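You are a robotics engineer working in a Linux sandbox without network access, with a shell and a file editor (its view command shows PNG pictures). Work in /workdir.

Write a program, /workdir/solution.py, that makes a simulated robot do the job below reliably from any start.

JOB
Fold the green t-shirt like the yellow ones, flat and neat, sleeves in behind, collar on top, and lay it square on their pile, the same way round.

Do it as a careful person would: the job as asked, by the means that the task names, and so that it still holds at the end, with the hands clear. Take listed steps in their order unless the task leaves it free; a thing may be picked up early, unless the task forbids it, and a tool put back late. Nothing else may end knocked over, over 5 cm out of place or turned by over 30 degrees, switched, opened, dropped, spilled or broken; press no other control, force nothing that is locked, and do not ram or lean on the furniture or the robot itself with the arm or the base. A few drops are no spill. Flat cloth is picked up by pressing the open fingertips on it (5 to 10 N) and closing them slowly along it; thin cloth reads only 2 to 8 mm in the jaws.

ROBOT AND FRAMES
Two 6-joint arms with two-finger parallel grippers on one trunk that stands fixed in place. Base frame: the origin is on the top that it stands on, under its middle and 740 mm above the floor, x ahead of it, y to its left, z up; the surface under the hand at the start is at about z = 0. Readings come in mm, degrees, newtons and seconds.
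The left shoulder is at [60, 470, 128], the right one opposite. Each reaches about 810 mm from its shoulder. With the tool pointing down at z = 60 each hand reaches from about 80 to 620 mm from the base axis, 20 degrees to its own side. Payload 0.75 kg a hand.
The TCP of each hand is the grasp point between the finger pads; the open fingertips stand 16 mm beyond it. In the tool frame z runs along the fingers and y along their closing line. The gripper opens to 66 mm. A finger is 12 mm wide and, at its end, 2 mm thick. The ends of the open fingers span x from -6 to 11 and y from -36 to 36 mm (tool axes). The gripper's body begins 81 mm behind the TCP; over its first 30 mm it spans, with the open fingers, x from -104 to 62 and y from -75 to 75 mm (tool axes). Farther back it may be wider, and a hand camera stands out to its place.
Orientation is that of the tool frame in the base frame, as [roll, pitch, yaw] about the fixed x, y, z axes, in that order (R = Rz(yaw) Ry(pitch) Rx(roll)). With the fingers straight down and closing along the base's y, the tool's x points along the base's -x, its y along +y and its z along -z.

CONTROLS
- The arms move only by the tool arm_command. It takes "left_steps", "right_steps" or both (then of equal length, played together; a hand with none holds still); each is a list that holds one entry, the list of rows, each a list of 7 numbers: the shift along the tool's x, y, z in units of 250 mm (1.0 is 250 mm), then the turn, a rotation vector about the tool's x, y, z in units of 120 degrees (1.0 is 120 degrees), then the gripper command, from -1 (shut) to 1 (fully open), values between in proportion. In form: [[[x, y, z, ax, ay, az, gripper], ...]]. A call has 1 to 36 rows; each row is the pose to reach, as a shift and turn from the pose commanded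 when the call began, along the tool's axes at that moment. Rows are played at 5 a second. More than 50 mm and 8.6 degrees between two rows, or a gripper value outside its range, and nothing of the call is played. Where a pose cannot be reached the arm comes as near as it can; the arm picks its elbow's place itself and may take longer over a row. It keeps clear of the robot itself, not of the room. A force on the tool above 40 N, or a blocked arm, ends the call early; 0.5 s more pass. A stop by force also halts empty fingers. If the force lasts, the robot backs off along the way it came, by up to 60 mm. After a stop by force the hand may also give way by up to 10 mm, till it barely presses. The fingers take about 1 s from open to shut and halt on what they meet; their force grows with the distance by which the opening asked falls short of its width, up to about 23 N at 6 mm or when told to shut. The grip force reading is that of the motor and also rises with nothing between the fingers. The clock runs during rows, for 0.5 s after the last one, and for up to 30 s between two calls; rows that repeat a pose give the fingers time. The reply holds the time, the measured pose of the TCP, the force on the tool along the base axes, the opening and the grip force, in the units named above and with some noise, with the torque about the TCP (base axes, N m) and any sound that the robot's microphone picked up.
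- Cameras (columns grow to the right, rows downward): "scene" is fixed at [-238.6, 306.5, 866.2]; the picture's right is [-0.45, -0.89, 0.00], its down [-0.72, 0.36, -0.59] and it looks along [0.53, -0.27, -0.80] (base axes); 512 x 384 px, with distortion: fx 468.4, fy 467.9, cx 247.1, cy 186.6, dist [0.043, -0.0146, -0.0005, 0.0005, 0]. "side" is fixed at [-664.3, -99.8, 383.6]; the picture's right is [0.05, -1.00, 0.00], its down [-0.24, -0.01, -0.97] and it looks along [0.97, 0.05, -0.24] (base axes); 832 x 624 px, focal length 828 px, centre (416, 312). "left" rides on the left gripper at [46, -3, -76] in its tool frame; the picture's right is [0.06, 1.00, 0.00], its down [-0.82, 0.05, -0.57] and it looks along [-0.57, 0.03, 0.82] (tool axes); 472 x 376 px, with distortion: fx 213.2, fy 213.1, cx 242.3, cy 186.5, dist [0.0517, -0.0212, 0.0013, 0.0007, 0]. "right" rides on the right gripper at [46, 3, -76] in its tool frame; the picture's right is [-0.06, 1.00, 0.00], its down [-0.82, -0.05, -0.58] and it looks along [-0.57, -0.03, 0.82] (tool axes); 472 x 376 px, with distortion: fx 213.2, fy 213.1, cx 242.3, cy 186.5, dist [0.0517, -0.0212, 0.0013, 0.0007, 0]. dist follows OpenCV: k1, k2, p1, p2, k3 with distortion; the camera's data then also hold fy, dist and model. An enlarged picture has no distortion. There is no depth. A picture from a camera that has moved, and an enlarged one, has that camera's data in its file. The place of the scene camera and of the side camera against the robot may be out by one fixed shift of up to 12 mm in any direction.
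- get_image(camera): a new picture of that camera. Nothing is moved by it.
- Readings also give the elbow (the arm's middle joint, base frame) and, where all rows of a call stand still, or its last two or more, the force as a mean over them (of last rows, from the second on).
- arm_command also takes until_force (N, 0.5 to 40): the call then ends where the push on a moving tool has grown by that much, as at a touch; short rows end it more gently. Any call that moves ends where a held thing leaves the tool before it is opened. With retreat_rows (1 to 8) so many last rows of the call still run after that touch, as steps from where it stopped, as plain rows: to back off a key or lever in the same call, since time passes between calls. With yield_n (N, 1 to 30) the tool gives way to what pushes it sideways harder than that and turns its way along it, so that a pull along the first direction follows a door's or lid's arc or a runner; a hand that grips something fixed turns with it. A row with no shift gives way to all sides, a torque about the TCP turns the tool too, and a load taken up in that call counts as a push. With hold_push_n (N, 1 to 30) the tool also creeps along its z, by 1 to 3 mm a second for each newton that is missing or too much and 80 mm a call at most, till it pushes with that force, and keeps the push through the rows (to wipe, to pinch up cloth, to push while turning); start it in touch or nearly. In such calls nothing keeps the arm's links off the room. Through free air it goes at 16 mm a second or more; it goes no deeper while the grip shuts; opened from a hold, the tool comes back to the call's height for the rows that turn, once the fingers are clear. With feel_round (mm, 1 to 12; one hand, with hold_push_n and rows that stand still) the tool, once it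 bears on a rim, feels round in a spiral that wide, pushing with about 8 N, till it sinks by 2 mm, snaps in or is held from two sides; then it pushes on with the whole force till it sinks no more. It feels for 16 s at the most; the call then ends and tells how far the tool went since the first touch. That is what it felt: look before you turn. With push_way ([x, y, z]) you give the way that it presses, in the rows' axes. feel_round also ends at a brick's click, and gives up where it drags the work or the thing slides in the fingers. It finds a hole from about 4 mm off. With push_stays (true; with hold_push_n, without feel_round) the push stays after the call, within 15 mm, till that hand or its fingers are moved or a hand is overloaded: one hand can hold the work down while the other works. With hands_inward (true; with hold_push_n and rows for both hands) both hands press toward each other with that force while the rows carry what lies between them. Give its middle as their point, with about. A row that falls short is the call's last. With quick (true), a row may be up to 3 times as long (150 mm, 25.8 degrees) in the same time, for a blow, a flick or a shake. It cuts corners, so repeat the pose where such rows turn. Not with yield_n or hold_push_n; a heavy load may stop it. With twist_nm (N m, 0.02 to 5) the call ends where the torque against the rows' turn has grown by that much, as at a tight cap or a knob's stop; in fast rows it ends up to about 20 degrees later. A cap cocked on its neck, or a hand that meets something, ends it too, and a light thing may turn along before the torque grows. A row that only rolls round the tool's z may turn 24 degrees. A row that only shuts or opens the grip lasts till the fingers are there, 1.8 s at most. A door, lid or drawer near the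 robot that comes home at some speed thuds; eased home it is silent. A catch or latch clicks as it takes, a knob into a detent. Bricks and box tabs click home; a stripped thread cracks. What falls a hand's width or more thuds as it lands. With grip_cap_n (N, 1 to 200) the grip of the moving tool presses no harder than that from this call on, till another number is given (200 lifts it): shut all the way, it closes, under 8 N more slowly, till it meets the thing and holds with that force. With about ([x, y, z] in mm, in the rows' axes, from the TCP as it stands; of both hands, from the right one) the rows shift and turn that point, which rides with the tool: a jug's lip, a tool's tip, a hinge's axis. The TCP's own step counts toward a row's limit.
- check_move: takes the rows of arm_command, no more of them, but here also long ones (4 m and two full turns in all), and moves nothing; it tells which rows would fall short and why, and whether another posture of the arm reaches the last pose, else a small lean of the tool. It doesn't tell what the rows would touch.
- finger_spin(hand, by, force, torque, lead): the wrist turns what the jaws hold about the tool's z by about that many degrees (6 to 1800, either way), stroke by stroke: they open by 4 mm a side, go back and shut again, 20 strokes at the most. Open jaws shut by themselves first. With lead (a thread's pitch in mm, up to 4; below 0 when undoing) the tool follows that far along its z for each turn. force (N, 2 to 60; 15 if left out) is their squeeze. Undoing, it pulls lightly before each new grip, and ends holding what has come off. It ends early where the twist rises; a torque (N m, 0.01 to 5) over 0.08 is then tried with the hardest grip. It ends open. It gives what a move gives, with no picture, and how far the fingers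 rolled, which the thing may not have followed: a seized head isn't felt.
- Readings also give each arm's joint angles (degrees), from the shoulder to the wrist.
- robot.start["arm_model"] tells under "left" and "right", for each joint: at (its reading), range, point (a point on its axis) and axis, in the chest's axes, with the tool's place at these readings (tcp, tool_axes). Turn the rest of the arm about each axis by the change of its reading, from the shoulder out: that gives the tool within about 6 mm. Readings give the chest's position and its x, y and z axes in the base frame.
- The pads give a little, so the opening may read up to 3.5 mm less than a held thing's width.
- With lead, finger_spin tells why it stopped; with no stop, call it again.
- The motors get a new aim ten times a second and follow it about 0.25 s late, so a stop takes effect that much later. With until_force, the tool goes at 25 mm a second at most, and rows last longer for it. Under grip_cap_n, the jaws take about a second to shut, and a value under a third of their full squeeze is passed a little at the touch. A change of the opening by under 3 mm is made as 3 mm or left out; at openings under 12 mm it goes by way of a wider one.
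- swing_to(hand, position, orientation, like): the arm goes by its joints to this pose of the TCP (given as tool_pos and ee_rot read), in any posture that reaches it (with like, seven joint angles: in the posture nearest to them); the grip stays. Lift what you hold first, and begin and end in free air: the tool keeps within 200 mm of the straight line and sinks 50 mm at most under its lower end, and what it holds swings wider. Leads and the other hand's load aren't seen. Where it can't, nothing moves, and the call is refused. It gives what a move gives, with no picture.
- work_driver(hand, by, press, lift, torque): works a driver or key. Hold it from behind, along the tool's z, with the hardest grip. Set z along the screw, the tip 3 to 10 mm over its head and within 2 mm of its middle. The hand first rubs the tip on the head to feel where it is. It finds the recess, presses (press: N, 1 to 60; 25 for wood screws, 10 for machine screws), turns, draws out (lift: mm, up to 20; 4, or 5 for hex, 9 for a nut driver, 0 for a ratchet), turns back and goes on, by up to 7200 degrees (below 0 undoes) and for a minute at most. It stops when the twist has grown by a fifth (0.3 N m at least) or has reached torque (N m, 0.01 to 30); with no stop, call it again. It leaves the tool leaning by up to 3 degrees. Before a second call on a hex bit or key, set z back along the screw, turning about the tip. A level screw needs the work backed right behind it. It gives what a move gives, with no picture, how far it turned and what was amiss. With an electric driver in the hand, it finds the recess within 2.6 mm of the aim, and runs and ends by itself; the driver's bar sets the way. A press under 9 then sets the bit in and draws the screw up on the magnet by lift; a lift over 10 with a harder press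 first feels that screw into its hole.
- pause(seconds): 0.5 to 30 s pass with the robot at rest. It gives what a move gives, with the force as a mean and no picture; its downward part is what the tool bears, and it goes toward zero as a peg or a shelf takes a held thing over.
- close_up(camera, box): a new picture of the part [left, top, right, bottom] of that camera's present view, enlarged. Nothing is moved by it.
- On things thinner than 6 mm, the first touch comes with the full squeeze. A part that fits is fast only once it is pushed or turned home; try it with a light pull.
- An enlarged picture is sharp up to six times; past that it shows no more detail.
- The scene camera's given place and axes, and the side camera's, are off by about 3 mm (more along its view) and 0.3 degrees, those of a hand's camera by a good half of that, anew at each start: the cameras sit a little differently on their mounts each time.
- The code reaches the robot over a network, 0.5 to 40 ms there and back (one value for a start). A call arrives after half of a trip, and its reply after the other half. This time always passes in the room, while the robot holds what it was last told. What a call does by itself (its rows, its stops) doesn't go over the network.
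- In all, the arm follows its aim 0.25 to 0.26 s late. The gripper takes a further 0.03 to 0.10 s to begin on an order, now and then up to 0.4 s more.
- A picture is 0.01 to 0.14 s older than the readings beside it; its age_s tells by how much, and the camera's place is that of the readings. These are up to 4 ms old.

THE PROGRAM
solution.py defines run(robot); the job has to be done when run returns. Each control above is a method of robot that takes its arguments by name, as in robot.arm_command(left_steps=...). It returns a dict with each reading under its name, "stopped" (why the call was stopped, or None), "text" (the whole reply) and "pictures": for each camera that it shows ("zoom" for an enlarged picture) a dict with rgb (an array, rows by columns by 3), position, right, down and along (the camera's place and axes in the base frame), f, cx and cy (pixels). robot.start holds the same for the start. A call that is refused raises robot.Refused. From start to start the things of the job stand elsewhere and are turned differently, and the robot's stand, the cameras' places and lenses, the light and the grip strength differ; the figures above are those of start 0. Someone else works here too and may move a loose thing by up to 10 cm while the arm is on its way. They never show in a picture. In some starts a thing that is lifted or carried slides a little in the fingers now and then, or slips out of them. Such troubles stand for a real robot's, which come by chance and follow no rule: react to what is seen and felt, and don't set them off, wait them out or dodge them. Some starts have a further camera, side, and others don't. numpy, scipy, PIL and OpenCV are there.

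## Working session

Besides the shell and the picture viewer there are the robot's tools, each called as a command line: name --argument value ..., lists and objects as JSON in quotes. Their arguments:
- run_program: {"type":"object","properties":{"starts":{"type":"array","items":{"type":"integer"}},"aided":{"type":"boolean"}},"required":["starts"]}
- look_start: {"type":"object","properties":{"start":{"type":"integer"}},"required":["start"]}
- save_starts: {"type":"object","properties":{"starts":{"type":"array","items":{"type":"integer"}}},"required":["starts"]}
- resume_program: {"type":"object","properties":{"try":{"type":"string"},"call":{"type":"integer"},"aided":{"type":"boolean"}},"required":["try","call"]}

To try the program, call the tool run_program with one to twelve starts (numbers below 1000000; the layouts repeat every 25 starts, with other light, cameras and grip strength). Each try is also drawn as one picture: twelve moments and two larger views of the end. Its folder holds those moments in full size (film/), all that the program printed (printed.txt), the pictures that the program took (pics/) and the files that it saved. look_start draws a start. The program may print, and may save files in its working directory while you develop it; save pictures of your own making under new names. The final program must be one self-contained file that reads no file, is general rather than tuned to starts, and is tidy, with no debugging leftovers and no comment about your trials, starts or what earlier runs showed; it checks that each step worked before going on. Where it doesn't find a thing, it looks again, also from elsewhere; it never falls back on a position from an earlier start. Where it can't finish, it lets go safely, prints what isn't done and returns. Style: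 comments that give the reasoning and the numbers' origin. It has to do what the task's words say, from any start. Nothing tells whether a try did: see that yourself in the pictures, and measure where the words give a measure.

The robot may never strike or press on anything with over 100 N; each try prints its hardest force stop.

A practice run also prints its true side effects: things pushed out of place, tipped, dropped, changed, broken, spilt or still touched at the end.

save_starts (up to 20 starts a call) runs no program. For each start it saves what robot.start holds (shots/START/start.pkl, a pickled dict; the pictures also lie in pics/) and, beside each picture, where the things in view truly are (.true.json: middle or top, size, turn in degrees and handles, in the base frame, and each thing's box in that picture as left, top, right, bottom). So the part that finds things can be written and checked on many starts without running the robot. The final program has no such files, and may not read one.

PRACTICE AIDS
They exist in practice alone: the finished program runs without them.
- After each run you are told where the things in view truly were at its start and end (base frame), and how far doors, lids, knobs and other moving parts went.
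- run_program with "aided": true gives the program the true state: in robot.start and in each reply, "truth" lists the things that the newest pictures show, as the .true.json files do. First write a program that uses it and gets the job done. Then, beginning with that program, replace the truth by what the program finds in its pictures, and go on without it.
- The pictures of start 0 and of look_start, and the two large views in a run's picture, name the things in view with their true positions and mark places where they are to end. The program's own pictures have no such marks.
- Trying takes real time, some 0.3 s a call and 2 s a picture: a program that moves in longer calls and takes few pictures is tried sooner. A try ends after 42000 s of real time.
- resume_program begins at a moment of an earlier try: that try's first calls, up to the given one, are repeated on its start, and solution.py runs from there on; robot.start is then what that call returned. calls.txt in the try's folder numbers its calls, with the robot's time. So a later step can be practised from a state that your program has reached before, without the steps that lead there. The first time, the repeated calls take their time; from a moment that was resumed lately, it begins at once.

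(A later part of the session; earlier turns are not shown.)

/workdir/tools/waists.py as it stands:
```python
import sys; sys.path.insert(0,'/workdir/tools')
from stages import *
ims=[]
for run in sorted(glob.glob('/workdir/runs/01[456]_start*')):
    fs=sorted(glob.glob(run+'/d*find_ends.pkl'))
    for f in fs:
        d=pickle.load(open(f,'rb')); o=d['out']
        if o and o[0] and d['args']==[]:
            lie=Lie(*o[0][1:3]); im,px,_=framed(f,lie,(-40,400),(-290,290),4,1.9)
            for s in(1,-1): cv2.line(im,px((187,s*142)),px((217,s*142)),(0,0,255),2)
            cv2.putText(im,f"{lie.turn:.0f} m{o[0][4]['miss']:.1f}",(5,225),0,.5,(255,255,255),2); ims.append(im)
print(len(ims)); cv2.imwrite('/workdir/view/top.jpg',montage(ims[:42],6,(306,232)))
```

View /workdir/view/top.jpg

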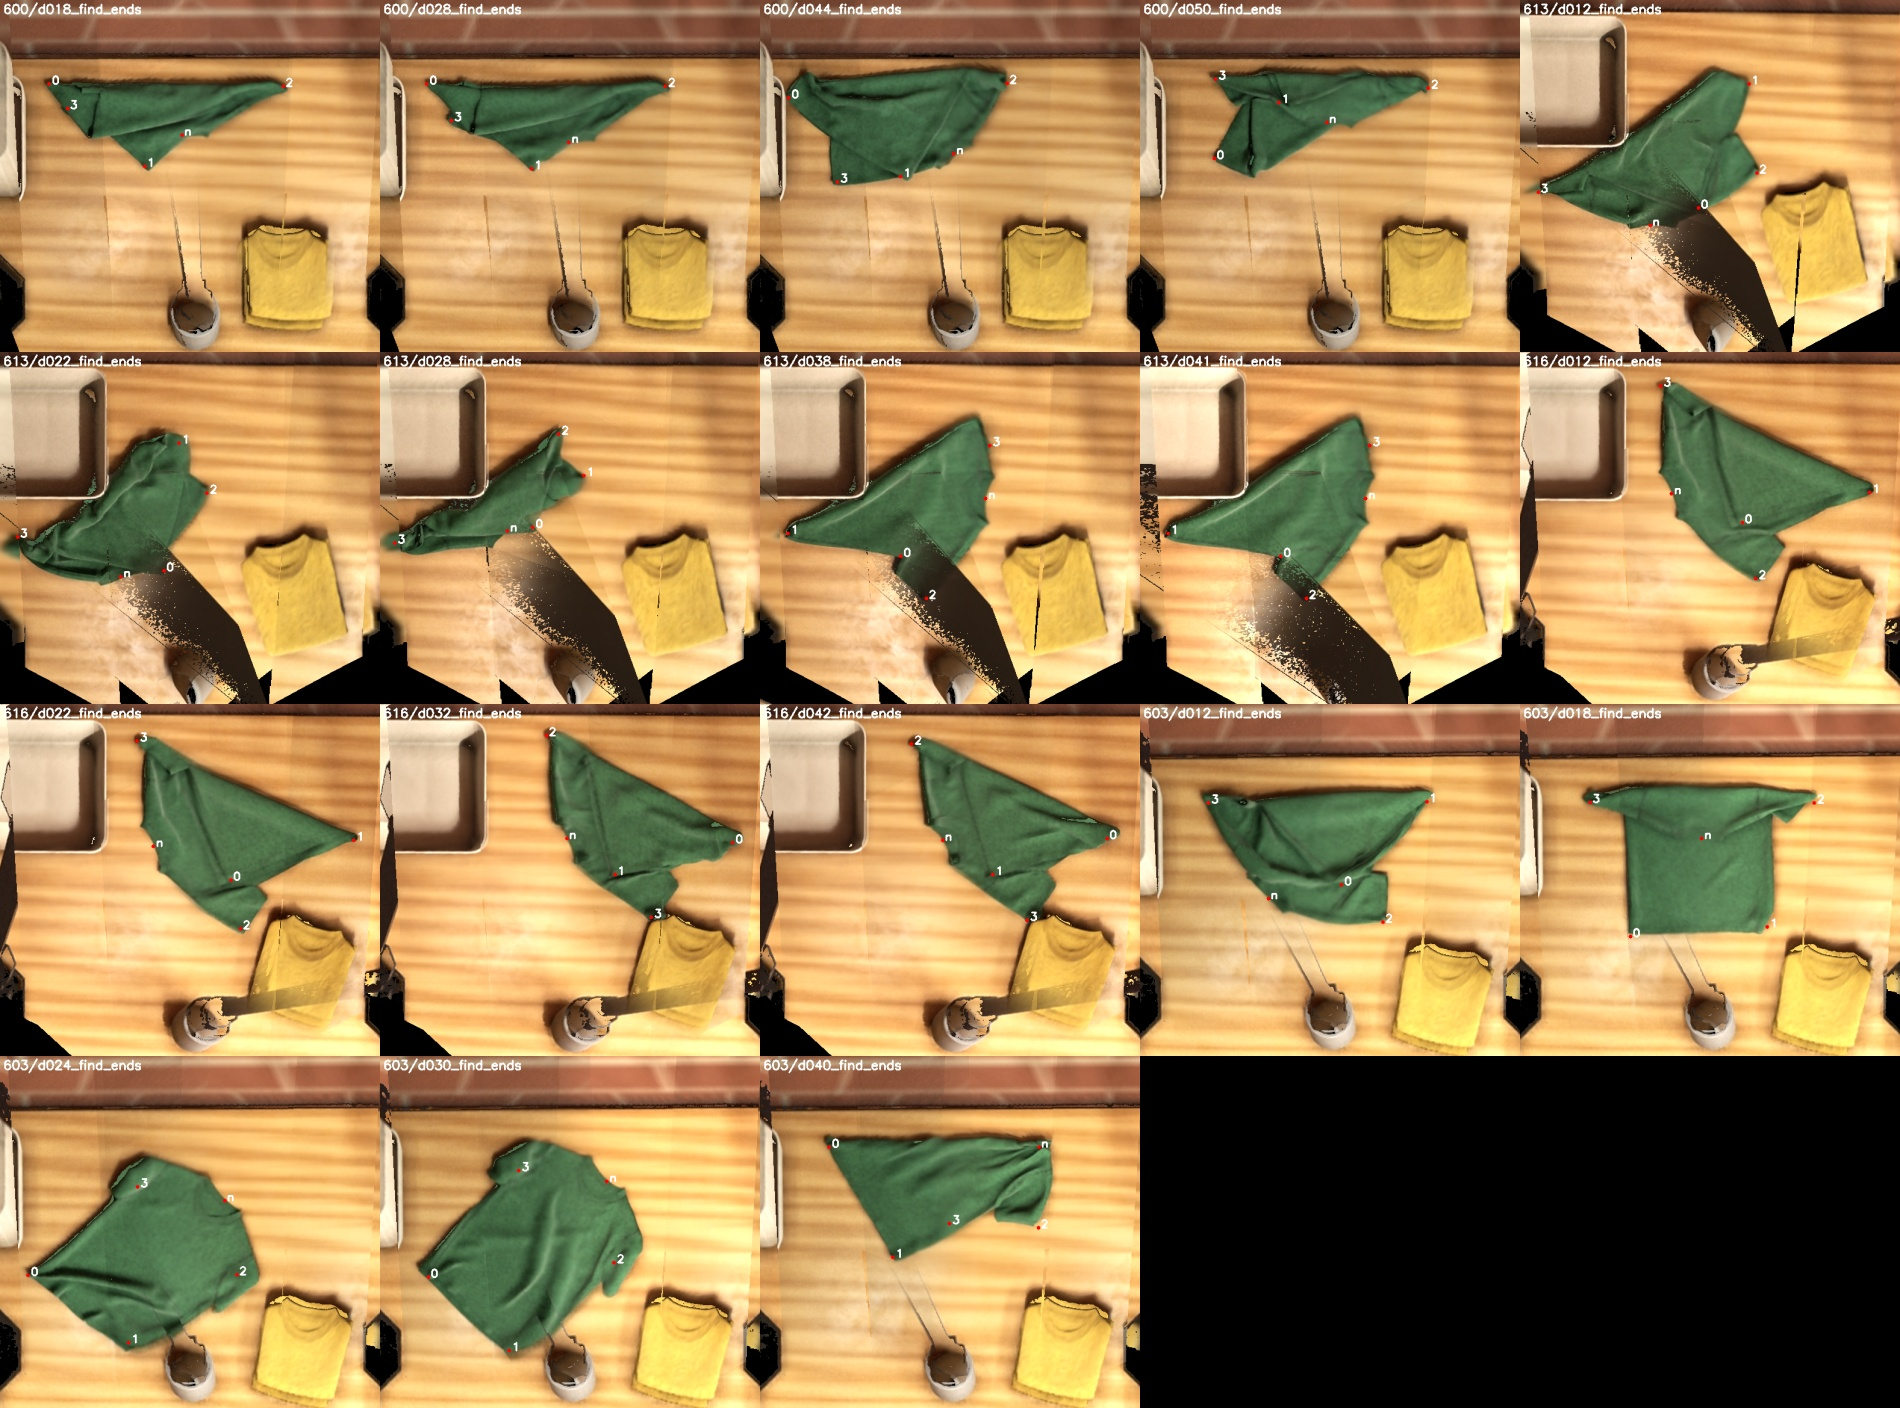

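```bash
cd /workdir && sed -i "s/ m{o\[0\]\[4\]\['miss'\]:.1f}//; s/if o and o\[0\] and d\['args'\]==\[\]:/if o and o[0] and d['truth'] and norm(np.subtract(d['truth']['neck'][:2],o[0][1]))<380:/" tools/waists.py && python3 tools/waists.py
```

```text
32
```

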